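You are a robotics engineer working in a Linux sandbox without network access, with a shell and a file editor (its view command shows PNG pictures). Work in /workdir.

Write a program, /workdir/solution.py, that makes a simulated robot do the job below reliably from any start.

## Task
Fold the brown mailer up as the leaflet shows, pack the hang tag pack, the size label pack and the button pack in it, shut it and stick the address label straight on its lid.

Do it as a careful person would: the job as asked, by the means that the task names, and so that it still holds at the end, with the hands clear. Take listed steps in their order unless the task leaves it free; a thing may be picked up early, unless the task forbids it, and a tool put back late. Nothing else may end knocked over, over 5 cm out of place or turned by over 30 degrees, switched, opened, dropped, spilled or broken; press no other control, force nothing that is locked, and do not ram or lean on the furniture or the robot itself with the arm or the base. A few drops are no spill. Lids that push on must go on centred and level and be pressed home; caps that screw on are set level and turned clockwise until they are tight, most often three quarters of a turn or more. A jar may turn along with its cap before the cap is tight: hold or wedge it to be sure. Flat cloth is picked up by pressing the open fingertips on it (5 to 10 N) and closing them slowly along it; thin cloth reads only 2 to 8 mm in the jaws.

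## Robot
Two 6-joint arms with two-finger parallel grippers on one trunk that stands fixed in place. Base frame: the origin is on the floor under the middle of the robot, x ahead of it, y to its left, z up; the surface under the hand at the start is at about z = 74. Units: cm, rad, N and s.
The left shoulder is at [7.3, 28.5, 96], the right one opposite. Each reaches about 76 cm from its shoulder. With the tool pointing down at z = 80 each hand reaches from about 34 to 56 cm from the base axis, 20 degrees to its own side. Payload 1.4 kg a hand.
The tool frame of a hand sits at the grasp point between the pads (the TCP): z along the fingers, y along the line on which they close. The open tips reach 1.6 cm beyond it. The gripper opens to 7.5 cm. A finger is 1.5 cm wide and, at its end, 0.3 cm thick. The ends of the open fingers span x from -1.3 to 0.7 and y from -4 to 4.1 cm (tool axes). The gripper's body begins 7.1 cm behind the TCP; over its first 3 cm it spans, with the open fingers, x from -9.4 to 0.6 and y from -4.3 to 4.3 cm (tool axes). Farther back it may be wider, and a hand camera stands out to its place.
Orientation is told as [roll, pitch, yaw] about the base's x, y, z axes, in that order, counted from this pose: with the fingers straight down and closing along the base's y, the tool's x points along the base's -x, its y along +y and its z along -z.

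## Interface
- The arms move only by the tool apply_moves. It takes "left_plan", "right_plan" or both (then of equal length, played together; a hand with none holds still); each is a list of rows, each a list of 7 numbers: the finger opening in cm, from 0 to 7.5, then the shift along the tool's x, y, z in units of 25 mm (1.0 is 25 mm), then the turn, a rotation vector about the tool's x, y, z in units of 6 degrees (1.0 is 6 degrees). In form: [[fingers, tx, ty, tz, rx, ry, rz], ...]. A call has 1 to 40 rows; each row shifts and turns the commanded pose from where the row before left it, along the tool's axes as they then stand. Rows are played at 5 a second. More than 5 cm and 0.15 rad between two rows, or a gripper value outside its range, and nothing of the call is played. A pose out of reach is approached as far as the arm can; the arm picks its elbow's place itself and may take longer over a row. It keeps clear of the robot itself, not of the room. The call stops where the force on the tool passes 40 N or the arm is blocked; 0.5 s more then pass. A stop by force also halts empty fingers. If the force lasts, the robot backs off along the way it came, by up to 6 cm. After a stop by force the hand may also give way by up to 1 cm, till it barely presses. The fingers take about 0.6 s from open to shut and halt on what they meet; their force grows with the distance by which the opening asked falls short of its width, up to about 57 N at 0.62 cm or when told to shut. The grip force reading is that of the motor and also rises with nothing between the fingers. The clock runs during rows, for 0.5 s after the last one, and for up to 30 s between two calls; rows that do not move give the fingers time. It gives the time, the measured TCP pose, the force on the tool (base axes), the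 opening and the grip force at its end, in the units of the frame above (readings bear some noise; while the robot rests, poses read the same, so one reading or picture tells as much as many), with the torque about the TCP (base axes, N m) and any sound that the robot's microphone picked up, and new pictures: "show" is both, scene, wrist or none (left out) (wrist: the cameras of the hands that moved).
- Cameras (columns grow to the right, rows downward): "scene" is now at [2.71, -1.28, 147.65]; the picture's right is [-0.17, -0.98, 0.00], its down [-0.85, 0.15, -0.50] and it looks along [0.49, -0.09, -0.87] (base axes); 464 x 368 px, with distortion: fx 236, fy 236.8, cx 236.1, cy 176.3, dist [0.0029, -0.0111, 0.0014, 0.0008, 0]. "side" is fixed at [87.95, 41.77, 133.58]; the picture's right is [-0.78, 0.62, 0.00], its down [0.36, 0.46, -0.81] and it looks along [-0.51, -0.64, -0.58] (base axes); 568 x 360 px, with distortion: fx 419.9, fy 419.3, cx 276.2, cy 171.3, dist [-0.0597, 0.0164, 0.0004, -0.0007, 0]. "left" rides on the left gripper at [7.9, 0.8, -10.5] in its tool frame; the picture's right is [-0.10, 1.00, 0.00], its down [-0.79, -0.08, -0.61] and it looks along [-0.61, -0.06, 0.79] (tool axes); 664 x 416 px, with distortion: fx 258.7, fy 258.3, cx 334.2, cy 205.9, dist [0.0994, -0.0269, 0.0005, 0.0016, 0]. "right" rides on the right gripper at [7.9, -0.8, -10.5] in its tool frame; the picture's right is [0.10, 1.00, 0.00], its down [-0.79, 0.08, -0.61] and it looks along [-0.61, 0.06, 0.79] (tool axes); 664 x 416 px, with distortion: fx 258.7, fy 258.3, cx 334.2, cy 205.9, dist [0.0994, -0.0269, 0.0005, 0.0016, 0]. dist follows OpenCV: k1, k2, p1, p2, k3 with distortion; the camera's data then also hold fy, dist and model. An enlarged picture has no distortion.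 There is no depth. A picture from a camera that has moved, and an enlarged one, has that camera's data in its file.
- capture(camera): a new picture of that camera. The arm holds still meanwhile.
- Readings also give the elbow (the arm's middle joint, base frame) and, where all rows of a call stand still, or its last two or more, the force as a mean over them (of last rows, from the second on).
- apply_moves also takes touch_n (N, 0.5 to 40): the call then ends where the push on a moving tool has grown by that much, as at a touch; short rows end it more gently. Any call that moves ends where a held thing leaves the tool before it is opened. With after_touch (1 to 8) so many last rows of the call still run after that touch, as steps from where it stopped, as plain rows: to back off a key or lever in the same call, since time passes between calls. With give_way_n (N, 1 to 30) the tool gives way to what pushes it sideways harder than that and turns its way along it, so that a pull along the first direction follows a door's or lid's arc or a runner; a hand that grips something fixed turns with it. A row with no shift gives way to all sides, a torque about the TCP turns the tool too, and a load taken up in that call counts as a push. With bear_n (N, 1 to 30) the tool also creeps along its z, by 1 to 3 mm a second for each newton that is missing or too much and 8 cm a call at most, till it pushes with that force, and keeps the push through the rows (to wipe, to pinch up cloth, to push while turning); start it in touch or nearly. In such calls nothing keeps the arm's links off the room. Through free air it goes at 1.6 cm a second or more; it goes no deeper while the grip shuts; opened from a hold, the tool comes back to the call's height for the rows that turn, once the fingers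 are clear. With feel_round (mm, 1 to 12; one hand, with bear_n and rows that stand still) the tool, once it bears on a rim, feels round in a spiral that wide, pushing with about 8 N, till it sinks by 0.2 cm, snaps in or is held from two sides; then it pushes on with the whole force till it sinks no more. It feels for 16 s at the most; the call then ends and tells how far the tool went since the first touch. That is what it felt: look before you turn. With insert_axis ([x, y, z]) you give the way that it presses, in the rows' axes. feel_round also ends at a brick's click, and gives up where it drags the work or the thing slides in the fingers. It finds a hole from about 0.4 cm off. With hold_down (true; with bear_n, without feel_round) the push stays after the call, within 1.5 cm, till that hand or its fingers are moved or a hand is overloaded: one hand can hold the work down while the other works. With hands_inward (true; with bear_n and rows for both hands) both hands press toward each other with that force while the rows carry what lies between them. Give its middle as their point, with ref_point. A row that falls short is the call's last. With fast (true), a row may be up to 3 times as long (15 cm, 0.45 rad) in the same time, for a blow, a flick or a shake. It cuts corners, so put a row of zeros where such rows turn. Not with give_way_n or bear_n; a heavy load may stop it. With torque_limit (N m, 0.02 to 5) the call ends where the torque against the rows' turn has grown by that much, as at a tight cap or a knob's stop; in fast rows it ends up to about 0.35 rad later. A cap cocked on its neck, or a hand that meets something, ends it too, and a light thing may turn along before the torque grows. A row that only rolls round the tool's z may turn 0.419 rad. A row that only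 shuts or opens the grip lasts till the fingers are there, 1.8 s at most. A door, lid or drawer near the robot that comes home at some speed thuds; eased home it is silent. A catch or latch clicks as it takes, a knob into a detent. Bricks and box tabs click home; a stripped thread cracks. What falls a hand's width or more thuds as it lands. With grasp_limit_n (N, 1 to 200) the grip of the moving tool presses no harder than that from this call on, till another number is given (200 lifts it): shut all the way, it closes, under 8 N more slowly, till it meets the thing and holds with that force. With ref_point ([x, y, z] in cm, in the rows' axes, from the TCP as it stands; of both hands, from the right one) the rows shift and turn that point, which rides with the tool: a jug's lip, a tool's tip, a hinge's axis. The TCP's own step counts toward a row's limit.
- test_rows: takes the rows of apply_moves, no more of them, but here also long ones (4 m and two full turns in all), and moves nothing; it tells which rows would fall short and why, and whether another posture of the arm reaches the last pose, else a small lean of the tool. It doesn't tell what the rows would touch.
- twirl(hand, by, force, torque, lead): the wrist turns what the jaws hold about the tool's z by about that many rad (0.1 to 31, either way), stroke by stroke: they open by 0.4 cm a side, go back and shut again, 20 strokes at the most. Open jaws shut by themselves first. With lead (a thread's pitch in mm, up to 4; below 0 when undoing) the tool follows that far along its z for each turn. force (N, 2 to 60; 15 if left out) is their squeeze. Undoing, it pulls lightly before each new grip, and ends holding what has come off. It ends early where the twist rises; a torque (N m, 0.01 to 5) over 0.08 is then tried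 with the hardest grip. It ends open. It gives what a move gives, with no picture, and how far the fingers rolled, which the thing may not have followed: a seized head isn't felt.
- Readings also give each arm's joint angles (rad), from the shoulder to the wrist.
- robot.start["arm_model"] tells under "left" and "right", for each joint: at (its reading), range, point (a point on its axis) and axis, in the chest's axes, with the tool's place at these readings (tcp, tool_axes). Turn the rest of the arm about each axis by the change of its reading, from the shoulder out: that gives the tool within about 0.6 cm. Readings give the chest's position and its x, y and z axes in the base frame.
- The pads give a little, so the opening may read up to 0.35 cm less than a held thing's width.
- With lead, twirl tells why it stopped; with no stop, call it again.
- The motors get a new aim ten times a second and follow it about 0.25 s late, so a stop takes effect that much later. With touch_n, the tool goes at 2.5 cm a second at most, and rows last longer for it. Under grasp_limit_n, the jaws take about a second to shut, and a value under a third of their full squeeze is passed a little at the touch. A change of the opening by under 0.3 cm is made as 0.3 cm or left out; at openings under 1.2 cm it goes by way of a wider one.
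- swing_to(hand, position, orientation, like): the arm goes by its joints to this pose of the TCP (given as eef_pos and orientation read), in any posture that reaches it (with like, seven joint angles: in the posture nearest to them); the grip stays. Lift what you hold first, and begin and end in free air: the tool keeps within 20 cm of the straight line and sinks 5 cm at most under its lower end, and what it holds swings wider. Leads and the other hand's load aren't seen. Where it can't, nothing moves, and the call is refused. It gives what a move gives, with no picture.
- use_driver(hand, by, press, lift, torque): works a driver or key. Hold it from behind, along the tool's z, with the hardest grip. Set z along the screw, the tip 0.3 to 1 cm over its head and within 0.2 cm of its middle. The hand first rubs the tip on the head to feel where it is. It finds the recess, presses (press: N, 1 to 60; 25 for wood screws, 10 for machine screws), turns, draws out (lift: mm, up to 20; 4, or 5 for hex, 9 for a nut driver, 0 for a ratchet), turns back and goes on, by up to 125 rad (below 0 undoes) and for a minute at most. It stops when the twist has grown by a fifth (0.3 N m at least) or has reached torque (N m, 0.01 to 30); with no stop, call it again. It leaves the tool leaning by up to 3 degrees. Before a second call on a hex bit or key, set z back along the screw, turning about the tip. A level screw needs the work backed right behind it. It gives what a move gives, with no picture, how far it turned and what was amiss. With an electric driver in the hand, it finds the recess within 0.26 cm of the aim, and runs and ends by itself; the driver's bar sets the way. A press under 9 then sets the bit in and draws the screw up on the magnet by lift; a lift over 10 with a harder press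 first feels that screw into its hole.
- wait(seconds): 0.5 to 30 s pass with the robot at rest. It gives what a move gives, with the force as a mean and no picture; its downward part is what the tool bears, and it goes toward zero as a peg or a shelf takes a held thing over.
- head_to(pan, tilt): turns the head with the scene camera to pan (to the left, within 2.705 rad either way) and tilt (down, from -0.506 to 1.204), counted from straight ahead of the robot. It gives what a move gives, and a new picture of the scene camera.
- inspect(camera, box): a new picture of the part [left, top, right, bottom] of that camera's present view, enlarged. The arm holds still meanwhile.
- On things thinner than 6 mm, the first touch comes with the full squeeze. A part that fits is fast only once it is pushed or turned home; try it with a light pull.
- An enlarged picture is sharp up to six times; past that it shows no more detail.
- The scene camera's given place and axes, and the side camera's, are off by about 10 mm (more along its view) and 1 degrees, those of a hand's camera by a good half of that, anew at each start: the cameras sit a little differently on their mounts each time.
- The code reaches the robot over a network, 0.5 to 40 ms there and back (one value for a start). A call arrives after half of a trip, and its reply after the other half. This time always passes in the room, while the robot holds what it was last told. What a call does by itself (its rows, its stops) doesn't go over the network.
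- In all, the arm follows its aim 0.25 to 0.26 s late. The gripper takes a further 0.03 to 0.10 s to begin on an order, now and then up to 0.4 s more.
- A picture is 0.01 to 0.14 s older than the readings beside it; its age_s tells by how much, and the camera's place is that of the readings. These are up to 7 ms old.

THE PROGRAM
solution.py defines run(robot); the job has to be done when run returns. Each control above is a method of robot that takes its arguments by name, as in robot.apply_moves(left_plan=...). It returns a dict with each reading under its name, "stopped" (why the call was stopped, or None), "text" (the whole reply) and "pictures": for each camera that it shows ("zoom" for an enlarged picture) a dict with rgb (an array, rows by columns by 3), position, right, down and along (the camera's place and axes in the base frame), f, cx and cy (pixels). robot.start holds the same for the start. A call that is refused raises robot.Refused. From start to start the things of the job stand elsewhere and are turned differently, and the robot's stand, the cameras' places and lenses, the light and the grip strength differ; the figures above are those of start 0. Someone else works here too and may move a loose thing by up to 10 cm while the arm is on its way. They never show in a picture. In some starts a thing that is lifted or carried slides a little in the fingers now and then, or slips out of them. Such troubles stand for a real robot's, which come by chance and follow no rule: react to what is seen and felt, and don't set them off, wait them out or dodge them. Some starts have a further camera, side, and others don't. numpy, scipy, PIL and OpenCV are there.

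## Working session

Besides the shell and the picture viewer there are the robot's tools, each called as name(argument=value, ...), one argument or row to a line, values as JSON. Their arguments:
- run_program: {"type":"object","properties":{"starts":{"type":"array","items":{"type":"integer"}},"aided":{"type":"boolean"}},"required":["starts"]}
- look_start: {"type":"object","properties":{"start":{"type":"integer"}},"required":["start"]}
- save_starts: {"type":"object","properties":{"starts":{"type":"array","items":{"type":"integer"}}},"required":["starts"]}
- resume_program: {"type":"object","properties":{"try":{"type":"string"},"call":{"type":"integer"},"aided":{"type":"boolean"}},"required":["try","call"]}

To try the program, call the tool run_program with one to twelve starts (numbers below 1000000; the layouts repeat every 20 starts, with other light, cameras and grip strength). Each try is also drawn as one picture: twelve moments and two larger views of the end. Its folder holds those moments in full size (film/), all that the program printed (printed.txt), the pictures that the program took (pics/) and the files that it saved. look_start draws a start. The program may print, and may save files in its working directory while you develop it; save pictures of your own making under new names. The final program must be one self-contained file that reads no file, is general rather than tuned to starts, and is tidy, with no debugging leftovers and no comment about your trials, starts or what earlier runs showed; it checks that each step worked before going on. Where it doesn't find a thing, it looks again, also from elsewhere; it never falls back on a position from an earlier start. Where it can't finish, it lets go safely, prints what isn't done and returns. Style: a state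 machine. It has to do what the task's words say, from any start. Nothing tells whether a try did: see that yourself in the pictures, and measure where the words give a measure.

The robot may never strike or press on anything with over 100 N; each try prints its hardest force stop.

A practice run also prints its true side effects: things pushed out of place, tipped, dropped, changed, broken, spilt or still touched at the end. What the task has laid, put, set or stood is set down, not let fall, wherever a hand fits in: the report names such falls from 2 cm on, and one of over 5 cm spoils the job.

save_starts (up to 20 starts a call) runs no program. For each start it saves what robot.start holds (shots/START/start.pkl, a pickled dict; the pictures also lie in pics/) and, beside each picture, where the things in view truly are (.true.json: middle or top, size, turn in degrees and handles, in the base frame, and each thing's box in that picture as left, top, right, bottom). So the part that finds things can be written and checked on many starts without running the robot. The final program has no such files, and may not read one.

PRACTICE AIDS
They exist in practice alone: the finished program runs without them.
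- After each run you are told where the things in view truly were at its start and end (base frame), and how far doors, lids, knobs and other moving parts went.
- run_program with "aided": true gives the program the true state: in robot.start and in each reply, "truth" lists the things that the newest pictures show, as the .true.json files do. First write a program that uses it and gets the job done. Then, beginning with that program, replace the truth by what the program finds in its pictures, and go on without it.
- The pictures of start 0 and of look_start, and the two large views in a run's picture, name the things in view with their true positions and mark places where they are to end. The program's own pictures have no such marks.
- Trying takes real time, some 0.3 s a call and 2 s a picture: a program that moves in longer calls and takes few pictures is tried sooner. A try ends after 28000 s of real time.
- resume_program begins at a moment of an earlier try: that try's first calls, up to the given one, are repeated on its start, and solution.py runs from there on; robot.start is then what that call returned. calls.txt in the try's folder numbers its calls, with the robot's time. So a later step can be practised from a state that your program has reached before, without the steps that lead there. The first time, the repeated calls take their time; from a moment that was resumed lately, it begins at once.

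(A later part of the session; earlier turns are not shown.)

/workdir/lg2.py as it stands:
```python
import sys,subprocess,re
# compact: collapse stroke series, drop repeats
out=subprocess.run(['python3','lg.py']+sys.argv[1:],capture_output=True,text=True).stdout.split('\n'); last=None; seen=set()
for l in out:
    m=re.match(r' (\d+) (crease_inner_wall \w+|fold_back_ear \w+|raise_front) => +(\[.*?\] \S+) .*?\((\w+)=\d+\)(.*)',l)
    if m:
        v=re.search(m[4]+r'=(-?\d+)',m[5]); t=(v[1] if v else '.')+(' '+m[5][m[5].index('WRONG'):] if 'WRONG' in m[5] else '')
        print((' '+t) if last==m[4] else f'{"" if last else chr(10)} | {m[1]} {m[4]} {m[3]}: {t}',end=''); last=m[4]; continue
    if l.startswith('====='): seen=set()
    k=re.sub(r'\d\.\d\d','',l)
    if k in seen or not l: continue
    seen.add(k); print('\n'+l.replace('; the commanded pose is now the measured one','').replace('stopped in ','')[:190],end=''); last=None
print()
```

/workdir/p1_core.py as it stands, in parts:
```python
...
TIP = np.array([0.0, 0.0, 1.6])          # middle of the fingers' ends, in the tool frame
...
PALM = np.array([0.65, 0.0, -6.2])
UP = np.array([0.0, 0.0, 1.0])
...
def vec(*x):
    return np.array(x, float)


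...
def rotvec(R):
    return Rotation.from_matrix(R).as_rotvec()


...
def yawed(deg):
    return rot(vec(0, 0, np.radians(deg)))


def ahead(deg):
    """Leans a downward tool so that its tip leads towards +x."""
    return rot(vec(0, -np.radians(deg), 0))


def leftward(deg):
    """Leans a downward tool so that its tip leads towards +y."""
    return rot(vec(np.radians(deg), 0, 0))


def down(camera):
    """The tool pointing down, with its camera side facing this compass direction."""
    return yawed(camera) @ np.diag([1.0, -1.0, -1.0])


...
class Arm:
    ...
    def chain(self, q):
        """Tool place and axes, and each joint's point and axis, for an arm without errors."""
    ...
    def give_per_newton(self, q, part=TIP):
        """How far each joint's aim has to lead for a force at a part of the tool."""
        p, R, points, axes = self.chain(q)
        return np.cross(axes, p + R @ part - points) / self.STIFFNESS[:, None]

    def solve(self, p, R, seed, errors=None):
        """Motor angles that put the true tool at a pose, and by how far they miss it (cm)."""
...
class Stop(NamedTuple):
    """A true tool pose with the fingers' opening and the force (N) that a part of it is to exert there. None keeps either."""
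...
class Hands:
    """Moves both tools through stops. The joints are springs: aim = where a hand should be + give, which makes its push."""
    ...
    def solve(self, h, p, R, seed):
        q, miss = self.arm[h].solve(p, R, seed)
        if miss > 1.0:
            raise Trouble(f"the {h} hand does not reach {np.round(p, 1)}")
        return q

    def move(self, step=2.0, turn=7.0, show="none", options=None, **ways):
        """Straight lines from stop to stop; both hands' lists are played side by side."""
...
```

```bash
cd /workdir && grep -n "" runs/119_start132/log.txt | sed -n '/shut_lid/,$p' | sed -e 's/box \[[^]]*\] //; s/  */ /g' | cut -c1-170 | head -75; ls runs/119_start132/pics | wc -l
```

```text
76:- 899 shut_lid
77: TR 906 shut_lid lid=1.3 tuck=32.7 back=90.0 3 0 | r g=5.40 gf=0 tip=[ 7.19 1.63 21.88] f=[ 0. -0. -0.] read=[-5. -4. -2.]
78: TR 908 shut_lid lid=28.5 tuck=47.5 back=91.2 3 0 | r g=5.40 gf=0 tip=[ 0.03 1.43 17.6 ] f=[-1. 0. -1.] read=[3. 0. 2.]
79: TR 910 steer lid=38.6 tuck=54.9 3 0 | r g=5.40 gf=0 tip=[-1.56 1.29 15.45] f=[ 0. 0. -2.] read=[1. 1. 3.]
80: TR 912 steer lid=45.4 tuck=62.4 3 0 | r g=5.40 gf=1 tip=[-2.31 1.2 13.88] f=[ 2. 1. -2.] read=[0. 1. 2.]
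81: TR 914 steer lid=45.9 tuck=68.6 3 0 | r g=5.44 gf=1 tip=[-2.17 1.15 13.47] f=[ 5. 1. -5.] read=[-7. -3. 4.]
82: TR 916 steer lid=49.2 tuck=79.6 3 0 | r g=5.44 gf=1 tip=[-2.09 1.17 12.16] f=[ 5. 1. -4.] read=[-7. -3. 3.]
83: TR 918 steer lid=49.1 tuck=94.1 3 0 | r g=5.44 gf=2 tip=[-1.36 1.21 11.54] f=[ 6. 2. -4.] read=[-7. -2. 3.]
84: TR 920 steer lid=52.5 tuck=97.3 3 0 | r g=5.44 gf=2 tip=[-1.54 1.26 10.57] f=[ 5. 2. -4.] read=[-8. -5. 3.]
85: TR 922 steer lid=54.4 tuck=101.5 3 0 | r g=5.44 gf=2 tip=[-1.47 1.26 10.21] f=[ 6. 2. -4.] read=[-7. -3. 3.]
86: TR 924 steer lid=58.3 tuck=109.3 3 0 | r g=5.44 gf=3 tip=[-1.36 1.27 9.6 ] f=[ 6. 3. -3.] read=[-1. 1. 3.]
87: TR 926 steer lid=55.0 tuck=119.9 3 0 | r g=5.44 gf=2 tip=[-0.81 1.71 9.32] f=[ 6. 3. -3.] read=[-2. -2. 3.]
88: TR 928 steer lid=48.8 tuck=130.2 3 0 | r g=5.44 gf=1 tip=[0.01 2.28 9.02] f=[ 3. 2. -2.] read=[1. 2. 2.]
89: TR 930 steer lid=50.2 tuck=131.1 3 0 | r g=5.44 gf=2 tip=[-0.2 2.44 8.63] f=[ 1. 0. -1.] read=[1. 2. 3.]
90: TR 932 steer lid=51.2 tuck=130.4 3 0 | r g=5.44 gf=2 tip=[-0.51 2.35 8.19] f=[-1. -1. -1.] read=[2. 2. 1.]
91: TR 934 shut_lid lid=56.9 tuck=126.6 back=91.2 3 0 | r g=5.47 gf=4 tip=[-1.25 2.31 8.2 ] f=[-4. -1. -4.] read=[ 1. -1. 4.]
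92: TR 936 shut_lid lid=58.2 tuck=126.0 back=91.2 3 0 | r g=5.54 gf=8 tip=[-1.19 2.21 8.43] f=[ -2. 0. -20.] read=[-2. -1. 19.]
93: STOP 937 stopped in row 8 (right hand): the held thing left the tool; the commanded pose is now the measured one
94: TR 939 shut_lid lid=32.3 tuck=73.4 back=91.1 2 0 | r g=5.40 gf=0 tip=[-2.56 1.59 15.23] f=[ 0. 0. -1.] read=[-3. -2. -1.]
95: LOOK 948 t=1104 [42.8 -5.1] 1 | pred lid=91 tuck=88 | front=89 back=91 lid=32 tuck=73 lfe=90 lbe=90 lo=90 lt=78 li=101 lw=93 rfe=90 rbe=90 ro=90 rt=75 ri=104 rw=92 | 
96:- 948 raise_lid
97: TR 955 raise_lid lid=-20.3 tuck=63.6 2 0 | r g=0.00 gf=44 tip=[ 6.45 0. 18.06] f=[ 1. -0. -1.] read=[-3. -1. -0.]
98: TR 957 raise_lid lid=-3.4 tuck=64.9 2 0 | r g=0.00 gf=44 tip=[-5.79 -0.15 17.8 ] f=[-1. 0. 1.] read=[ 0. -1. -1.]
99: LOOK 966 t=1133 [42.8 -5.3] 1 | pred lid=2 tuck=73 | front=90 back=89 lid=-2 tuck=65 lfe=90 lbe=90 lo=90 lt=78 li=101 lw=93 rfe=90 rbe=90 ro=90 rt=75 ri=104 rw=92 | s
100:- 966 shut_lid
101: TR 973 shut_lid lid=-2.7 tuck=67.1 back=89.3 2 0 | r g=5.40 gf=0 tip=[ 5.44 1.52 20.69] f=[ 0. 0. -1.] read=[2. 2. 1.]
102: TR 975 shut_lid lid=24.0 tuck=87.6 back=90.5 2 0 | r g=5.40 gf=0 tip=[-0.31 1.44 15.73] f=[-1. 0. -1.] read=[2. 2. 1.]
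103: TR 977 steer lid=26.0 tuck=82.1 2 0 | r g=5.40 gf=0 tip=[-1.87 1.44 15.27] f=[-2. 0. 0.] read=[3. 1. 2.]
104: TR 979 steer lid=29.5 tuck=89.6 2 0 | r g=5.40 gf=0 tip=[-1.95 1.46 14.12] f=[-0. 0. -1.] read=[1. 1. 2.]
105: TR 981 steer lid=29.4 tuck=97.4 2 0 | r g=5.40 gf=0 tip=[-1.6 1.57 13.51] f=[ 1. 0. -3.] read=[-1. -1. 2.]
106: TR 983 steer lid=28.9 tuck=108.9 2 0 | r g=5.44 gf=1 tip=[-0.79 1.5 12.52] f=[ 0. 0. -3.] read=[-3. -2. 0.]
107: TR 985 steer lid=29.3 tuck=118.0 2 0 | r g=5.44 gf=2 tip=[-0.13 1.62 11.58] f=[ 0. 0. -4.] read=[-1. 2. 3.]
108: TR 987 steer lid=35.3 tuck=116.6 2 0 | r g=5.44 gf=2 tip=[-0.51 1.71 11.1 ] f=[-1. -0. -5.] read=[1. 2. 3.]
109: TR 989 steer lid=42.4 tuck=120.2 2 0 | r g=5.44 gf=2 tip=[-0.74 1.71 10.31] f=[-1. -0. -4.] read=[4. 4. 6.]
110: TR 991 steer lid=45.5 tuck=119.8 2 0 | r g=5.44 gf=2 tip=[-0.93 1.63 9.96] f=[-1. -0. -5.] read=[1. 2. 5.]
111: TR 993 steer lid=50.1 tuck=119.7 2 0 | r g=5.44 gf=2 tip=[-1.19 1.59 9.48] f=[-1. -1. -4.] read=[2. 2. 5.]
112: TR 995 steer lid=55.8 tuck=119.5 2 0 | r g=5.44 gf=2 tip=[-1.46 1.57 8.84] f=[-1. -1. -4.] read=[2. 3. 4.]
113: TR 997 steer lid=61.5 tuck=119.3 2 0 | r g=5.44 gf=3 tip=[-1.73 1.61 8.19] f=[-1. -1. -3.] read=[2. 4. 5.]
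114: TR 999 steer lid=67.4 tuck=119.1 2 0 | r g=5.44 gf=3 tip=[-1.87 1.57 7.5 ] f=[-2. -1. -2.] read=[2. 3. 2.]
115: TR 1001 shut_lid lid=65.6 tuck=115.8 back=91.2 2 0 | r g=5.47 gf=3 tip=[-2.17 1.62 7.99] f=[-3. 0. -4.] read=[ 0. -2. 4.]
116: TR 1003 shut_lid lid=72.6 tuck=106.6 back=90.2 2 0 | r g=5.65 gf=14 tip=[-2.27 1.56 7.87] f=[ -1. 0. -18.] read=[-3. 1. 18.]
117: STOP 1004 stopped in row 6 (right hand): the held thing left the tool; the commanded pose is now the measured one
118: TR 1006 shut_lid lid=40.2 tuck=73.4 back=90.6 2 0 | r g=5.40 gf=0 tip=[-2.66 1.56 14.8 ] f=[-0. 0. 1.] read=[0. 0. 0.]
119: LOOK 1015 t=1172 [42.9 -5.6] 1 | pred lid=91 tuck=88 | front=89 back=93 lid=40 tuck=73 lfe=90 lbe=90 lo=90 lt=78 li=102 lw=92 rfe=90 rbe=90 ro=90 rt=75 ri=104 rw=92 
120:- 1015 raise_lid
121: TR 1022 raise_lid lid=-20.8 tuck=64.2 2 0 | r g=0.00 gf=39 tip=[ 6.39 -0.04 18.1 ] f=[ 1. -0. -1.] read=[-2. -1. -0.]
122: TR 1024 raise_lid lid=-4.1 tuck=64.3 2 0 | r g=0.00 gf=39 tip=[-5.81 0.01 17.62] f=[-1. -0. 1.] read=[ 1. -1. -1.]
123: LOOK 1033 t=1200 [42.8 -5.6] 1 | pred lid=2 tuck=75 | front=90 back=90 lid=-4 tuck=64 lfe=90 lbe=90 lo=90 lt=78 li=101 lw=92 rfe=90 rbe=90 ro=90 rt=75 ri=104 rw=92 |
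124:- 1033 shut_lid
125: TR 1040 shut_lid lid=-4.1 tuck=64.3 back=89.3 2 0 | r g=5.40 gf=0 tip=[ 5.94 1.54 20.85] f=[ 0. -0. -1.] read=[2. 1. 1.]
126: TR 1042 shut_lid lid=27.8 tuck=81.5 back=90.3 2 0 | r g=5.40 gf=0 tip=[-0.41 1.47 15.77] f=[-0. 0. -1.] read=[2. 2. 3.]
127: TR 1044 steer lid=28.3 tuck=79.3 2 0 | r g=5.40 gf=0 tip=[-2.2 1.47 15.12] f=[-1. 0. 0.] read=[ 0. 0. -0.]
128: TR 1046 steer lid=29.8 tuck=89.7 2 0 | r g=5.40 gf=0 tip=[-1.91 1.44 14.12] f=[ 0. 0. -1.] read=[0. 1. 2.]
129: TR 1048 steer lid=30.1 tuck=98.2 2 0 | r g=5.40 gf=0 tip=[-1.44 1.36 13.43] f=[ 1. 1. -2.] read=[3. 3. 1.]
130: TR 1050 steer lid=32.0 tuck=108.2 2 0 | r g=5.44 gf=1 tip=[-1. 1.4 12.21] f=[ 1. 0. -2.] read=[-4. -4. 0.]
131: TR 1052 steer lid=31.7 tuck=114.7 2 0 | r g=5.44 gf=1 tip=[-0.41 1.51 11.64] f=[ 1. 0. -3.] read=[-4. -2. 1.]
132: TR 1054 steer lid=36.4 tuck=116.2 2 0 | r g=5.44 gf=2 tip=[-0.54 1.76 11.04] f=[-0. 1. -5.] read=[-2. -1. 4.]
133: TR 1056 steer lid=41.9 tuck=120.6 2 0 | r g=5.44 gf=2 tip=[-0.7 1.8 10.32] f=[-0. -0. -4.] read=[5. 3. 6.]
134: TR 1058 steer lid=44.7 tuck=120.5 2 0 | r g=5.44 gf=2 tip=[-0.82 1.67 10. ] f=[-1. -0. -4.] read=[2. 2. 5.]
135: TR 1060 steer lid=49.2 tuck=120.5 2 0 | r g=5.44 gf=3 tip=[-1.04 1.54 9.54] f=[-1. -1. -4.] read=[3. 2. 4.]
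136: TR 1062 steer lid=54.4 tuck=120.4 2 0 | r g=5.44 gf=2 tip=[-1.43 1.67 8.94] f=[-1. -1. -4.] read=[3. 4. 3.]
137: TR 1064 steer lid=59.7 tuck=120.3 2 0 | r g=5.44 gf=3 tip=[-1.55 1.51 8.29] f=[-1. -1. -3.] read=[1. 1. 3.]
138: TR 1066 steer lid=65.8 tuck=120.2 2 0 | r g=5.44 gf=3 tip=[-1.8 1.65 7.61] f=[-2. -1. -2.] read=[3. 3. 2.]
139: TR 1068 shut_lid lid=66.1 tuck=115.9 back=91.2 2 0 | r g=5.47 gf=4 tip=[-2.19 1.61 7.99] f=[-3. -0. -4.] read=[ 0. -1. 3.]
140: TR 1070 shut_lid lid=73.3 tuck=107.5 back=89.4 2 0 | r g=5.65 gf=14 tip=[-2.17 1.56 7.86] f=[ -1. 1. -18.] read=[-3. 1. 18.]
141: STOP 1071 stopped in row 6 (right hand): the held thing left the tool; the commanded pose is now the measured one
142: TR 1073 shut_lid lid=38.9 tuck=73.4 back=90.5 2 0 | r g=5.40 gf=0 tip=[-2.56 1.52 15.08] f=[ 0. 0. -1.] read=[-0. -1. -1.]
143: LOOK 1082 t=1240 [42.9 -5.9] 1 | pred lid=91 tuck=88 | front=89 back=92 lid=39 tuck=73 lfe=90 lbe=90 lo=90 lt=78 li=101 lw=92 rfe=90 rbe=90 ro=90 rt=75 ri=104 rw=92 
144:- 1082 raise_lid
145: TR 1089 raise_lid lid=-20.9 tuck=63.7 2 0 | r g=0.00 gf=41 tip=[ 6.45 0.02 18.06] f=[ 1. 0. -1.] read=[-3. -2. -1.]
146: TR 1091 raise_lid lid=-4.1 tuck=64.0 2 0 | r g=0.00 gf=42 tip=[-5.85 -0.07 17.65] f=[-1. -0. 1.] read=[ 1. 1. -1.]
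147: LOOK 1100 t=1268 [42.9 -5.9] 1 | pred lid=2 tuck=75 | front=90 back=87 tuck=64 lfe=90 lbe=90 lo=90 lt=78 li=101 lw=92 rfe=90 rbe=90 ro=90 rt=75 ri=104 rw=92 | share 
148:- 1100 shut_lid
149: TR 1107 shut_lid lid=-2.7 tuck=67.7 back=89.4 2 0 | r g=5.40 gf=0 tip=[ 4.76 1.55 20.81] f=[ 1. 0. -1.] read=[-3. -2. -0.]
150: TR 1109 shut_lid lid=24.9 tuck=85.3 back=89.7 2 0 | r g=5.36 gf=0 tip=[-0.56 1.52 15.75] f=[-0. -0. -0.] read=[3. 3. 2.]
654
```

```bash
cd /workdir && ls runs/119_start132/pics | sed -n '380,480p' | tr '\n' ' '; cat mon.py; grep -n "" runs/119_start132/calls.txt | sed -n '995,1008p' | cut -c1-200
```

```text
682_side.png 683_scene.json 683_scene.png 684_right.json 684_right.png 685_left.json 685_left.png 687_side.json 687_side.png 688_scene.json 688_scene.png 689_right.json 689_right.png 690_left.json 690_left.png 692_side.json 692_side.png 693_scene.json 693_scene.png 694_right.json 694_right.png 695_left.json 695_left.png 697_side.json 697_side.png 698_scene.json 698_scene.png 699_right.json 699_right.png 700_left.json 700_left.png 702_side.json 702_side.png 703_scene.json 703_scene.png 704_right.json 704_right.png 705_left.json 705_left.png 707_side.json 707_side.png 708_scene.json 708_scene.png 709_right.json 709_right.png 710_left.json 710_left.png 712_side.json 712_side.png 713_scene.json 713_scene.png 714_right.json 714_right.png 715_left.json 715_left.png 717_side.json 717_side.png 718_scene.json 718_scene.png 719_right.json 719_right.png 720_left.json 720_left.png 722_side.json 722_side.png 723_scene.json 723_scene.png 724_right.json 724_right.png 725_left.json 725_left.png 727_side.json 727_side.png 728_scene.json 728_scene.png 729_right.json 729_right.png 730_left.json 730_left.png 732_side.json 732_side.png 733_scene.json 733_scene.png 734_right.json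 734_right.png 735_left.json 735_left.png 737_side.json 737_side.png 738_scene.json 738_scene.png 739_right.json 739_right.png 740_left.json 740_left.png 742_side.json 742_side.png 743_scene.json 743_scene.png 744_right.json 744_right.png import sys,glob,cv2,numpy as np
# mon.py run pattern cols width [i j k...]
d=sorted(glob.glob(f'/workdir/runs/{sys.argv[1]}*'))[-1]; f=sorted(sum([glob.glob(f'{d}/pics/*{p}*.png') for p in sys.argv[2].split(',')],[]))
cols=int(sys.argv[3]); W=int(sys.argv[4])
if len(sys.argv)>5: f=eval('f['+sys.argv[5]+']') if ':' in sys.argv[5] else [f[int(i)] for i in sys.argv[5:]]
ims=[]
for x in f:
    i=cv2.imread(x); H=int(W*0.66); k=min(W/i.shape[1],H/i.shape[0]); i=cv2.resize(i,None,fx=k,fy=k,interpolation=cv2.INTER_AREA if k<1 else cv2.INTER_CUBIC)
    i=(255*(i/255.)**0.75).astype(np.uint8)
    o=np.zeros((H,W,3),np.uint8); o[:i.shape[0],:i.shape[1]]=i[:H,:W]; cv2.putText(o,x.split('/')[-1][:-4],(3,14),0,.5,(0,0,255),1); ims.append(o)
ims+=[ims[0]*0]*(-len(ims)%cols)
cv2.imwrite('/workdir/v/m.png',np.vstack([np.hstack(ims[r:r+cols]) for r in range(0,len(ims),cols)])); print(d,len(f))
995:995 1152.8 s capture
996:996 1153.6 s apply_moves
997:997 1153.6 s capture
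998:998 1154.3 s apply_moves
999:999 1154.3 s capture
1000:1000 1155.4 s apply_moves
1001:1001 1155.4 s capture
1002:1002 1157.8 s apply_moves
1003:1003 1157.8 s capture
1004:1004 1159.8 s apply_moves
1005:1005 1161.3 s apply_moves
1006:1006 1161.3 s capture
1007:1007 1163.8 s apply_moves
1008:1008 1166.2 s apply_moves
```

```bash
cd /workdir && ls runs/119_start132/pics/*.png | sed 's/.*\///' | sort -n | awk -F_ '$1>=940' | tr '\n' ' ' | cut -c1-1500
```

```text
950_scene.png 951_zoom.png 952_left.png 953_right.png 960_side.png 962_side.png 964_side.png 966_side.png 968_side.png 970_side.png 972_side.png 974_side.png 976_side.png 978_side.png 980_side.png 982_side.png 984_side.png 986_side.png 988_side.png 990_side.png 993_side.png 999_scene.png 1000_zoom.png 1001_left.png 1002_right.png 1009_side.png 1011_side.png 1017_scene.png 1018_zoom.png 1019_left.png 1020_right.png 1027_side.png 1029_side.png 1031_side.png 1033_side.png 1035_side.png 1037_side.png 1039_side.png 1041_side.png 1043_side.png 1045_side.png 1047_side.png 1049_side.png 1051_side.png 1053_side.png 1055_side.png 1057_side.png 1060_side.png 1066_scene.png 1067_zoom.png 1068_left.png 1069_right.png 1076_side.png 1078_side.png 1084_scene.png 1085_zoom.png 1086_left.png 1087_right.png 1094_side.png 1096_side.png 1098_side.png 1100_side.png 1102_side.png 1104_side.png 1106_side.png 1108_side.png 1110_side.png 1112_side.png 1114_side.png 1116_side.png 1118_side.png 1120_side.png 1122_side.png 1124_side.png 1127_side.png 1133_scene.png 1134_zoom.png 1135_left.png 1136_right.png 1143_side.png 1145_side.png 1151_scene.png 1152_zoom.png 1153_left.png 1154_right.png 1161_side.png 1163_side.png 1165_side.png 1167_side.png 1169_side.png 1171_side.png 1173_side.png 1175_side.png 1177_side.png 1179_side.png 1181_side.png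 1183_side.png 1185_side.png 1187_side.png 1189_side.png 1191_side.png 1194_side.png 1200_scene.png 1201_zoom.png 1202_left.png 1203_right.png 1210_side.png 1212_sid
```

```bash
cd /workdir && cat > t18.py <<'E'
import cv2,numpy as np,sys
d=sys.argv[1]; box=eval(sys.argv[2]); k=float(sys.argv[3]); ims=[]
for n in sys.argv[5:]:
    i=cv2.imread(f'runs/{d}/pics/{n}.png'); i=i[box[1]:box[3],box[0]:box[2]]; i=cv2.resize(i,None,fx=k,fy=k,interpolation=cv2.INTER_CUBIC); i=(255*(i/255.)**0.75).astype(np.uint8); cv2.putText(i,n,(3,14),0,.5,(0,0,255),1); ims.append(i)
c=int(sys.argv[4]); ims+=[ims[0]*0]*(-len(ims)%c)
cv2.imwrite('v/m.png',np.vstack([np.hstack(ims[r:r+c]) for r in range(0,len(ims),c)]))
E
python3 t18.py 119_start132 "(0,0,568,360)" 1 2 1053_side 1057_side
```

```text
(no output)
```

View /workdir/v/m.png

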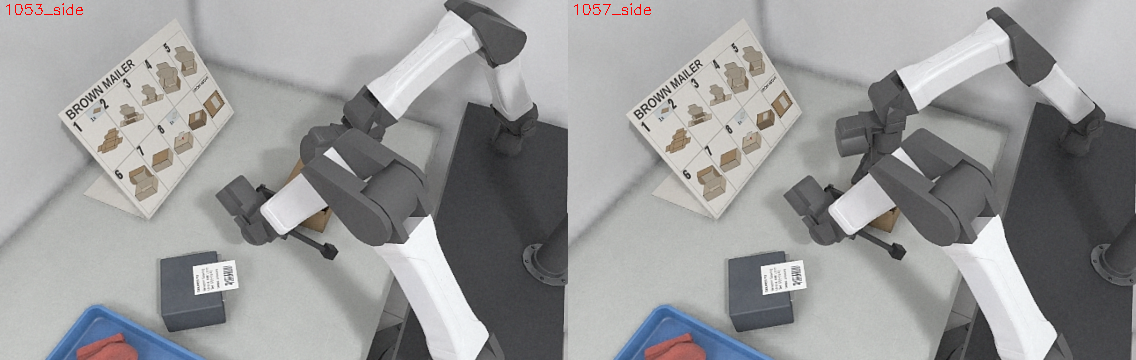

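```bash
cd /workdir && cat xp.py; sed -n '/^PANELS/,/^def sample/p' p2_see.py | head -70; sed -n 1,75p runs/119_start132/log.txt | sed -e 's/box \[[^]]*\] //; s/  */ /g; s/front=? back=? //' | cut -c1-170 | sed -n '1,48p'
```

```text
def run(robot):
    H = Hands(robot)
    def at(p, R, part=TIP): return vec(40, -4.3, 74 + 6) + vec(*p) - R @ part
    L0 = ahead(43) @ down(180); R0 = ahead(46) @ down(180)
    H.move(right=Stop(at((2.7, -20, 12), R0), R0, 1.3), left=Stop(at((2.7, 16, 12), L0), L0, 0))
    H.move(right=Stop(at((2.7, -20, 2), R0), R0, 1.3), left=Stop(at((2.7, 16, 2), L0), L0, 0))
    def row(a, b, g): return np.r_[g, a[1].T @ (b[0] - a[0]) / 2.5, np.degrees(rotvec(a[1].T @ b[1])) / 6].tolist()
    def margin(L, R, dl=(0, 0, 0)):
        l = (at(vec(2.9, 8.3, 2.9) + dl, L), L); rs = [(at((2.7, -8.45 - 8 + 0.5 * k, 1.9), R), R) for k in range(34)]
        lp = [row(H.sent['left'], l, 0)] + [[0] * 7] * 33
        rp = [row(a, b, 1.3) for a, b in zip([H.sent['right']] + rs, rs)]
        t = robot.test_rows(left_plan=lp, right_plan=rp)['text']
        m = re.findall(r'\(row (\d+): ([^;]*);', t)
        return min([(8 - 0.5 * (int(k) - 1)) * -1 for k, w in m]) if m else 99, '' if all('other arm' in w for k, w in m) else t[:80]
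    for pitch in (13, 23, 33, 43, 53, 63):
        print('holder pitch', pitch, [margin(yawed(yw) @ leftward(r) @ ahead(pitch) @ down(180), R0) for r, yw in ((2.5, 0), (0, 0), (-5, 0), (0, -10), (0, 10))])
    for rp in (30, 38, 54):
        print('right pitch', rp, [margin(L0, leftward(r) @ ahead(rp) @ down(180)) for r in (0, 5)])
    for du in (-2, -1, 1, 2): print('du', du, margin(L0, R0, (du, 0, 0)), 'dz', margin(L0, R0, (0, 0, du)))
PANELS = panel_table()
CARD, WALL_TOP, LID_TOP = 0.3, 6.65, 6.4
GRID, GRID_ORIGIN = 20, vec(22, 30)      # cells per cm, and the base's middle, in maps of the flat blank


def panel_frames(folds):
    """Each panel's turn and shift from the flat blank to where the creases' angles put it."""
    frames = {"base": (np.eye(3), np.zeros(3))}
    for name, (parent, point, axis, _) in PANELS.items():
        if parent:
            (R, t), pivot = frames[parent], vec(*point, CARD / 2)
            turn = rot(vec(*axis, 0) * np.radians(folds[name]))
            frames[name] = R @ turn, t + R @ (pivot - turn @ pivot)
    return frames


def outline_map():
    """Signed distance from the flat blank's outline, negative inside."""
    inside = np.zeros((60 * GRID, 60 * GRID), np.uint8)
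    for *_, outline in PANELS.values():
        cv2.fillPoly(inside, [np.round((np.array(outline) + GRID_ORIGIN) * GRID).astype(np.int32)], 1)
    inside = cv2.morphologyEx(inside, cv2.MORPH_CLOSE, np.ones((7, 7)))
    signed = cv2.distanceTransform(1 - inside, cv2.DIST_L2, 5) - cv2.distanceTransform(inside, cv2.DIST_L2, 5)
    return cv2.GaussianBlur(signed / GRID, (0, 0), 1)


def filled(outline, spacing):
    """Points all over a panel."""
    corners = np.array(outline, np.float32)
    grid = np.mgrid[-12:29:spacing, -22:22.5:spacing].reshape(2, -1).T
    rim = [np.linspace(a, b, int(np.linalg.norm(b - a) / spacing) + 2) for a, b in zip(corners, np.roll(corners, 1, 0))]
    points = np.vstack(rim + [[p] for p in grid if cv2.pointPolygonTest(corners, tuple(p), False) > 0])
    return np.c_[points, np.full(len(points), CARD / 2)]


OUTLINE = outline_map()
PANEL_POINTS = {name: filled(outline, 1.2) for name, (*_, outline) in PANELS.items()}


# ---------------------------------------------------------------- pictures

CARD_TINT = vec(0.43, 0.19)              # ln(R/B) and ln(R/G), over those of the table


def sample(image, xy):
RESUME 507 750.5 750.5
- 507 roll_wall right
 TR 514 roll_wall front=? back=86.3 rfe=? rbe=? ro=40.2 rt=7.5 ri=25.6 -1 0 | r g=4.97 gf=0 tip=[ 2.75 -17.84 7.39] f=[ 3. 2. -3.] read=[-1. 0. -2.]
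 TR 518 roll rfe=? rbe=? ro=57.4 rt=8.0 ri=26.5 -1 0 | r g=4.97 gf=0 tip=[ 2.76 -14.77 8.56] f=[ 2. 2. -1.] read=[-1. -1. 0.]
 TR 522 roll rfe=? rbe=87.6 ro=76.1 rt=9.4 ri=29.3 -1 0 | r g=4.97 gf=0 tip=[ 2.92 -11.04 8.91] f=[ 1. 2. -1.] read=[-1. -2. 1.]
 TR 526 roll rfe=90.3 rbe=90.0 ro=90.4 rt=17.1 ri=45.4 -1 0 | r g=6.55 gf=1 tip=[ 2.87 -7.76 6.84] f=[ 1. 2. -3.] read=[-0. -2. 0.]
 TR 530 roll rfe=90.9 rbe=90.1 ro=90.4 rt=23.1 ri=59.7 -1 0 | r g=6.88 gf=0 tip=[ 2.94 -6.95 5.81] f=[ 1. 2. -4.] read=[-1. -2. 3.]
 TR 534 roll rfe=90.8 rbe=90.0 ro=90.4 rt=23.5 ri=82.3 -1 0 | r g=5.98 gf=1 tip=[ 2.99 -6.88 4.89] f=[-0. 0. -3.] read=[-1. 0. 0.]
 TR 538 roll rfe=89.3 rbe=89.4 ro=89.4 rt=22.3 ri=102.3 -1 0 | r g=5.08 gf=0 tip=[ 2.9 -7.11 4.15] f=[-1. -1. -2.] read=[-1. 0. 1.]
 TR 542 roll rfe=89.1 rbe=89.3 ro=88.7 rt=19.0 ri=116.1 -1 0 | r g=4.18 gf=0 tip=[ 2.91 -7.33 3.73] f=[-1. -2. -2.] read=[1. 1. 1.]
 TR 546 roll rfe=89.9 rbe=89.9 ro=90.3 rt=21.3 ri=125.4 -1 0 | r g=3.24 gf=2 tip=[ 2.78 -7.47 3.45] f=[ 0. -1. -2.] read=[-0. -1. 0.]
 STOP 547 stopped in row 2 (right hand): the held thing left the tool; the commanded pose is now the measured one
 TR 551 roll rfe=89.8 rbe=89.8 ro=90.2 rt=33.2 ri=123.0 -1 0 | r g=2.48 gf=4 tip=[ 2.9 -7.64 3.3 ] f=[ 1. 2. -3.] read=[-1. -1. 3.]
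 TR 555 roll rfe=89.8 rbe=89.9 ro=90.3 rt=42.8 ri=123.6 -1 0 | r g=1.73 gf=13 tip=[ 2.89 -7.97 3.11] f=[ 1. 0. -3.] read=[-2. -2. 3.]
 TR 560 roll_wall rfe=89.9 rbe=90.0 ro=90.4 rt=50.2 ri=123.0 -1 0 | r g=1.37 gf=8 tip=[ 3.06 -8.3 2.32] f=[ 1. -0. -11.] read=[-1. -1. 12.]
 TR 565 press rfe=89.9 rbe=90.0 ro=90.4 rt=50.8 ri=122.7 -1 0 | r g=1.33 gf=8 tip=[ 3.14 -8.34 2.31] f=[-0. -0. -7.] read=[-2. -2. 10.]
 TR 570 press rfe=90.0 rbe=90.0 ro=90.4 rt=51.9 ri=122.6 -1 0 | r g=1.33 gf=8 tip=[ 3.14 -8.39 2.24] f=[-1. -1. -5.] read=[-2. -2. 7.]
 TR 575 press rfe=90.0 rbe=90.0 ro=90.4 rt=53.8 ri=122.3 -1 0 | r g=1.37 gf=8 tip=[ 3.09 -8.42 2.2 ] f=[-1. -2. -5.] read=[-1. -4. 6.]
 TR 580 press rfe=90.0 rbe=90.0 ro=90.4 rt=54.9 ri=121.8 -1 0 | r g=1.33 gf=7 tip=[ 2.94 -8.39 1.87] f=[ 1. -3. -14.] read=[-0. -2. 19.]
 STOP 581 stopped in row 3 (right hand): the held thing left the tool; the commanded pose is now the measured one
 TR 586 press rfe=90.0 rbe=90.0 ro=90.4 rt=60.7 ri=118.9 -0 0 | r g=1.30 gf=4 tip=[ 2.79 -8.65 1.43] f=[ 2. -2. -19.] read=[-1. -0. 26.]
 TR 591 press rfe=89.9 rbe=89.8 ro=90.3 rt=64.4 ri=115.4 -0 0 | r g=1.30 gf=4 tip=[ 2.72 -8.7 1.2 ] f=[ 4. -2. -24.] read=[-1. -1. 30.]
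 TR 596 press rfe=89.8 rbe=89.8 ro=90.3 rt=66.7 ri=113.0 -0 0 | r g=1.26 gf=2 tip=[ 2.83 -8.77 1.24] f=[ 5. -1. -26.] read=[-2. 1. 34.]
 TR 601 press rfe=89.8 rbe=89.8 ro=90.3 rt=68.1 ri=111.1 -0 0 | r g=1.26 gf=2 tip=[ 2.93 -8.8 1.32] f=[ 5. -1. -25.] read=[-3. 0. 32.]
 TR 606 press rfe=89.8 rbe=89.8 ro=90.3 rt=69.4 ri=109.5 -0 0 | r g=1.22 gf=1 tip=[ 2.98 -8.74 1.35] f=[ 5. -0. -25.] read=[-3. 1. 30.]
 TR 611 press rfe=89.5 rbe=89.5 ro=89.8 rt=69.9 ri=108.9 -0 0 | r g=1.22 gf=0 tip=[ 3.02 -8.68 1.35] f=[ 4. 0. -25.] read=[-3. 2. 32.]
 TR 616 press rfe=89.5 rbe=89.5 ro=89.7 rt=70.0 ri=108.8 -0 0 | r g=1.19 gf=0 tip=[ 3.04 -8.67 1.37] f=[ 4. 1. -25.] read=[-3. 4. 31.]
 TR 621 press rfe=89.5 rbe=89.5 ro=89.8 rt=70.0 ri=108.8 -0 0 | r g=1.22 gf=0 tip=[ 3.01 -8.69 1.34] f=[ 4. -1. -24.] read=[-3. 2. 29.]
 TR 626 press rfe=89.7 rbe=89.6 ro=90.0 rt=69.3 ri=109.4 -0 0 | r g=1.26 gf=2 tip=[ 2.95 -8.73 1.28] f=[ 3. -2. -23.] read=[-4. -1. 30.]
 TR 631 press rfe=89.5 rbe=89.5 ro=89.8 rt=69.9 ri=108.8 -0 0 | r g=1.22 gf=1 tip=[ 2.99 -8.69 1.3 ] f=[ 4. -1. -25.] read=[-3. -0. 32.]
 TR 636 press rfe=89.5 rbe=89.5 ro=89.7 rt=70.1 ri=108.5 -0 0 | r g=1.19 gf=0 tip=[ 3.02 -8.66 1.34] f=[ 5. 0. -26.] read=[-2. 3. 31.]
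 TR 641 press rfe=89.5 rbe=89.5 ro=89.8 rt=69.6 ri=109.0 -0 0 | r g=1.22 gf=0 tip=[ 3.74 -8.31 2.22] f=[ 1. 1. -7.] read=[-3. 0. 11.]
 TR 646 press rfe=89.6 rbe=89.6 ro=90.0 rt=67.8 ri=112.2 -0 0 | r g=1.22 gf=1 tip=[ 3.36 -8.48 1.92] f=[ 1. -1. -3.] read=[-1. -0. 6.]
 TR 651 press rfe=90.0 rbe=90.0 ro=90.4 rt=69.2 ri=110.8 -0 0 | r g=1.30 gf=5 tip=[ 3.35 -8.51 1.9 ] f=[-2. -3. 1.] read=[-1. -1. 7.]
 TR 656 press rfe=90.0 rbe=90.0 ro=90.4 rt=69.2 ri=110.8 -0 0 | r g=1.30 gf=5 tip=[ 3.35 -8.51 1.9 ] f=[ 2. -4. -15.] read=[-1. -2. 7.]
 TR 661 press rfe=90.0 rbe=90.0 ro=90.4 rt=69.2 ri=110.8 -0 0 | r g=1.30 gf=6 tip=[ 3.35 -8.51 1.9 ] f=[ 3. -4. -20.] read=[-1. -2. 7.]
 TR 666 press rfe=90.0 rbe=90.0 ro=90.4 rt=69.2 ri=110.8 -0 0 | r g=1.30 gf=5 tip=[ 3.35 -8.51 1.9 ] f=[ 5. -4. -26.] read=[-2. -1. 7.]
 TR 671 press rfe=90.0 rbe=90.0 ro=90.4 rt=70.4 ri=109.6 -0 0 | r g=1.30 gf=4 tip=[ 3.33 -8.57 1.78] f=[ 6. -3. -31.] read=[-1. -1. 12.]
 TR 676 press rfe=90.0 rbe=90.0 ro=90.4 rt=71.8 ri=108.3 -0 0 | r g=1.26 gf=2 tip=[ 3.37 -8.6 1.78] f=[ 7. -3. -32.] read=[-1. -0. 14.]
 TR 681 press rfe=89.9 rbe=89.8 ro=90.3 rt=73.3 ri=105.8 -0 0 | r g=1.22 gf=1 tip=[ 3.4 -8.5 1.78] f=[ 6. -2. -32.] read=[-2. 1. 13.]
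 TR 686 press rfe=89.5 rbe=89.6 ro=89.9 rt=75.3 ri=103.9 -0 0 | r g=1.22 gf=0 tip=[ 3.42 -8.44 1.8 ] f=[ 7. -2. -33.] read=[-1. 0. 14.]
 TR 691 press rfe=89.5 rbe=89.5 ro=89.6 rt=78.0 ri=101.2 -0 0 | r g=1.19 gf=0 tip=[ 3.43 -8.44 1.78] f=[ 6. -2. -33.] read=[-1. 1. 13.]
 TR 696 press rfe=89.5 rbe=89.5 ro=89.6 rt=79.6 ri=99.6 -0 0 | r g=1.19 gf=0 tip=[ 3.44 -8.39 1.76] f=[ 7. -1. -33.] read=[-1. 1. 13.]
 SOUND 697 heard: click, click
 TR 701 press rfe=89.4 rbe=89.5 ro=89.5 rt=80.5 ri=98.8 -0 0 | r g=1.19 gf=0 tip=[ 3.46 -8.37 1.75] f=[ 7. -1. -33.] read=[-1. 1. 14.]
 seat right True calls 141
 TR 706 roll_wall rfe=? rbe=? ro=? rt=77.5 ri=101.7 2 3 | r g=1.22 gf=0 tip=[ 6.74 -6.72 10.06] f=[ 17. 3. -25.] read=[-1. -1. -2.]
 TR 711 roll_wall front=87.9 back=89.4 rfe=? rbe=? ro=? rt=77.5 ri=? 2 3 | r g=3.02 gf=0 tip=[-1.24 -7.03 17.2 ] f=[ 8. 2. -22.] read=[ 2. 2. -1.]
```

```bash
cd /workdir && cat runs/112*/printed.txt | head -30; sed -n '/^def panel_table/,/^PANELS/p' p2_see.py; python3 lg2.py 117 | grep -v "^ |" | grep -E "=====|roll_wall|seat|STOP|SHORT|hold_back|PRINT" | cut -c1-170 | head -70
```

```text
holder pitch 13 [(99, ''), (99, ''), (99, ''), (99, ''), (99, '')]
holder pitch 23 [(6.5, ''), (7.5, ''), (99, ''), (8.0, ''), (7.0, '')]
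holder pitch 33 [(4.5, ''), (5.5, ''), (7.0, ''), (7.0, ''), (4.0, '')]
holder pitch 43 [(2.5, ''), (3.0, ''), (5.0, ''), (5.5, ''), (1.0, '')]
holder pitch 53 [(3.5, ''), (4.0, ''), (5.0, ''), (6.0, ''), (2.0, '')]
holder pitch 63 [(6.0, ''), (6.5, ''), (7.5, ''), (99, ''), (3.5, '')]
right pitch 30 [(5.0, ''), (6.5, '')]
right pitch 38 [(3.5, ''), (5.0, '')]
right pitch 54 [(5.0, ''), (6.5, '')]
du -2 (3.0, '') dz (3.0, '')
du -1 (2.5, '') dz (3.0, '')
du 1 (4.0, '') dz (4.0, '')
du 2 (4.5, '') dz (4.5, '')
def panel_table():
    """name: (parent, point on the crease, crease axis, outline), all on the flat blank."""
    notch = [(-11.85 + 1.05 * s, 1.05 * c) for c, s in map(cos_sin, (90, 60, 30, 0))]
    corner = [(26.0 + 2.45 * s, 4.8 + 2.45 * c) for c, s in map(cos_sin, (0, 22, 45, 68, 90))]
    panels = {
        "base": (None, (0, 0), (0, 1), both_sides([(-5.67, 8.83), (5.67, 8.83)])),
        "front": ("base", (-5.67, 0), (0, 1), both_sides(notch + [(-11.85, 8.5), (-5.67, 8.5)])),
        "back": ("base", (5.67, 0), (0, -1), both_sides([(5.67, 8.5), (11.97, 8.5)])),
        "lid": ("back", (11.97, 0), (0, -1), both_sides([(11.97, 7.66), (22.9, 7.66)])),
        "tuck": ("lid", (22.95, 0), (0, -1), both_sides([(22.95, 7.25)] + corner)),
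    }
    ear = [(5.98, 8.5), (5.98, 13.4), (6.3, 13.65), (10.15, 13.65), (11.5, 11.3), (11.75, 8.5)]
    inner = [(5.35, 15.81), (5.1, 21.8), (4.05, 21.8), (3.9, 22.1), (2.1, 22.1), (1.9, 21.8)]
    wing = [(12.15, 7.66), (12.4, 8.6), (12.8, 9.6), (13.5, 10.6), (15.0, 12.0), (16.7, 13.0), (20.3, 13.0), (22.25, 7.66)]
    for side, s in SIDE.items():
        for name, parent, crease, outline in (
                ("front ear", "front", 8.5, [(-u, v) for u, v in ear]),
                ("back ear", "back", 8.5, ear),
                ("outer", "base", 8.83, [(-5.8, 8.83), (-5.8, 15.1), (5.8, 15.1), (5.8, 8.83)]),
                ("top", side + " outer", 15.14, [(-5.4, 15.14), (-5.4, 15.81), (5.4, 15.81), (5.4, 15.14)]),
                ("inner", side + " top", 15.81, inner + [(-u, v) for u, v in inner[::-1]]),
                ("wing", "lid", 7.66, wing)):
            panels[f"{side} {name}"] = (parent, (0, s * crease), (s, 0), [(u, s * v) for u, v in outline])
    return panels


PANELS = panel_table()
===== 117_start121
PRINT While putting the blank in its place: the hang tag pack is not where it was
 STOP 96 row 1 (right hand): the force on the tool passed its limit at 40 N (the readings are from after the stop)
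PRINT While freeing the right hand: row 1 (right hand): the force on the tool passed its limit at 40 N (the readings are from after the stop)
PRINT While putting the blank in its place: the right hand was held back on its way
 STOP 119 row 1 (right hand): the force on the tool passed its limit at 40 N (the readings are from after the stop)
 STOP 143 row 1 (right hand): the force on the tool passed its limit at 40 N (the readings are from after the stop)
 STOP 168 row 10 (right hand): the arm was blocked
PRINT While freeing the right hand: row 10 (right hand): the arm was blocked
 STOP 193 row 10 (right hand): the arm was blocked
 STOP 217 row 1 (right hand): the force on the tool passed its limit at 40 N (the readings are from after the stop)
 STOP 242 row 10 (right hand): the arm was blocked
 STOP 266 row 3 (right hand): the force on the tool passed its limit at 40 N (the readings are from after the stop)
PRINT While freeing the right hand: row 3 (right hand): the force on the tool passed its limit at 40 N (the readings are from after the stop)
 STOP 314 row 1 (right hand): the force on the tool passed its limit at 40 N (the readings are from after the stop)
 STOP 339 row 2 (right hand): the force on the tool passed its limit at 40 N (the readings are from after the stop)
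PRINT While freeing the right hand: row 2 (right hand): the force on the tool passed its limit at 40 N (the readings are from after the stop)
 STOP 364 row 10 (right hand): the arm was blocked
PRINT Gave up moving packs out of the way. Not done: putting the blank in its place; creasing the inner walls; folding the back ears; raising the front wall; folding the 
===== 117_start123
 470 hold_back_up =>  [39.6 -4.5] -3 (back=86) back=87 lbe=91 0.78
 491 roll_wall right
 STOP 503 row 3 (right hand): the held thing left the tool
 STOP 513 row 3 (right hand): the held thing left the tool
 seat right True calls 23
 STOP 521 row 6 (right hand): the held thing left the tool
 541 roll_wall left
 STOP 546 row 8 (left hand): the held thing left the tool
 STOP 548 row 2 (left hand): the held thing left the tool
 seat left True calls 4
PRINT Gave up shutting the lid. Not done: shutting the lid; sticking the label on; pressing the label down
===== 117_start124
 STOP 434 row 3 (left hand): the force on the tool passed its limit at 40 N (the readings are from after the stop)
PRINT While raising the front wall: row 3 (left hand): the force on the tool passed its limit at 40 N (the readings are from after the stop)
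 553 hold_back_up =>  [39.7 -4.3] -4 (back=86) back=87 lbe=91 rfe=86 0.80 WRONG lbe=85/91
 574 roll_wall right
 STOP 587 row 2 (right hand): the force on the tool passed its limit at 44 N (the readings are from after the stop)
PRINT While locking the side walls: row 2 (right hand): the force on the tool passed its limit at 44 N (the readings are from after the stop)
 606 roll_wall right
 seat right False calls 47
PRINT While locking the side walls: the mailer is not clearly seen
PRINT While looking again: the mailer is not clearly seen
PRINT Gave up recovering. Not done: locking the side walls; packing the packs; folding the lid's wings; shutting the lid; sticking the label on; pressing the label down
===== 117_start125
 501 hold_back_up =>  [39.7 -4.7] -2 (back=86) back=86 lbe=89 ro=41 0.79
 522 roll_wall right
 STOP 534 row 3 (right hand): the held thing left the tool
 seat right True calls 13
 561 roll_wall left
 STOP 566 row 8 (left hand): the held thing left the tool
 STOP 568 row 3 (left hand): the held thing left the tool
 seat left True calls 4
PRINT Gave up shutting the lid. Not done: shutting the lid; sticking the label on; pressing the label down
===== 117_start126
 478 hold_back_up =>  [39.6 -4.1] -4 (back=86) back=87 lbe=92 rfe=86 0.78 WRONG lbe=86/92
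 499 roll_wall right
 STOP 510 row 3 (right hand): the held thing left the tool
 STOP 513 row 3 (right hand): the held thing left the tool
 STOP 521 row 3 (right hand): the held thing left the tool
 seat right True calls 25
 STOP 531 row 5 (right hand): the held thing left the tool
 551 roll_wall left
 STOP 557 row 5 (left hand): the held thing left the tool
 seat left True calls 4
PRINT Gave up shutting the lid. Not done: shutting the lid; sticking the label on; pressing the label down
===== 117_start128
 STOP 303 row 10 (right hand): the arm was blocked (hand on something outside)
PRINT While folding the back ears: row 10 (right hand): the arm was blocked (hand on something outside)
 STOP 326 row 20 (right hand): the arm was blocked (hand on something outside)
PRINT While folding the back ears: row 20 (right hand): the arm was blocked (hand on something outside)
```

```bash
cd /workdir && cat > xp.py <<'E'
def run(robot):
    H = Hands(robot)
    L0 = ahead(43) @ down(180); R0 = ahead(46) @ down(180); c0 = vec(39.5, -4.5, 80)
    H.move(right=Stop(c0 + (2.7, -20, 12), R0, 1.3), left=Stop(c0 + (2.7, 16, 12), L0, 0))
    H.move(right=Stop(c0 + (2.7, -20, 2), R0, 1.3), left=Stop(c0 + (2.7, 16, 2), L0, 0))
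    def row(a, b, g): return np.r_[g, a[1].T @ (b[0] - a[0]) / 2.5, np.degrees(rotvec(a[1].T @ b[1])) / 6].tolist()
    def aim(h, p, R, push, part):
        a = H.arm[h]; q = a.solve(p, R, H.want[h])[0]; return a.chain(q + a.give_per_newton(q, part) @ push)[:2]
    def margin(x=39.5, y=-4.5, yaw=-3, ear=0, tip=2.5, roll=7.5, f=20, hf=8):
        c, B = vec(x, y, 80), yawed(yaw)
        E = yawed(-ear); hinge = vec(5.5, 8.5, 0); edge = vec(0, 8.83, 0.1); T = leftward(tip)
        p = hinge + E @ (vec(3.9, 8.5, 3.9) - hinge); p = edge + T @ (p - edge); L = B @ T @ E @ L0
        l = aim('left', c + B @ p - L @ TIP, L, -hf * UP, TIP)
        palm = vec(2.9, -8.5, 1.8) + R0 @ (PALM - TIP); R = B @ leftward(-roll) @ R0
        r = aim('right', c + B @ palm - R @ PALM, R, -f * UP, PALM)
        rs = [(r[0] + B @ vec(0, -6 + 0.4 * k, 0), r[1]) for k in range(34)]
        t = robot.test_rows(left_plan=[row(H.sent['left'], l, 0)] + [[0] * 7] * 33, right_plan=[row(a, b, 1.3) for a, b in zip([H.sent['right']] + rs, rs)])['text']
        m = re.findall(r'\(row (\d+): ([^;]*);', t)
        return round(min([-6 + 0.4 * (int(k) - 1) for k, w in m]), 1) if m else 99, '' if all('other arm' in w for k, w in m) else t[:60]
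    for k, vs in dict(yaw=(3, 0, -3, -6, -10, -15), x=(37, 42), y=(-7, -2), ear=(4, 8), tip=(0,), roll=(0, 4, 10.5), f=(0, 33), hf=(0, 15)).items():
        print(k, [(v, *margin(**{k: v})) for v in vs])
E
cat p1_core.py xp.py > solution.py
```

```text
(no output)
```

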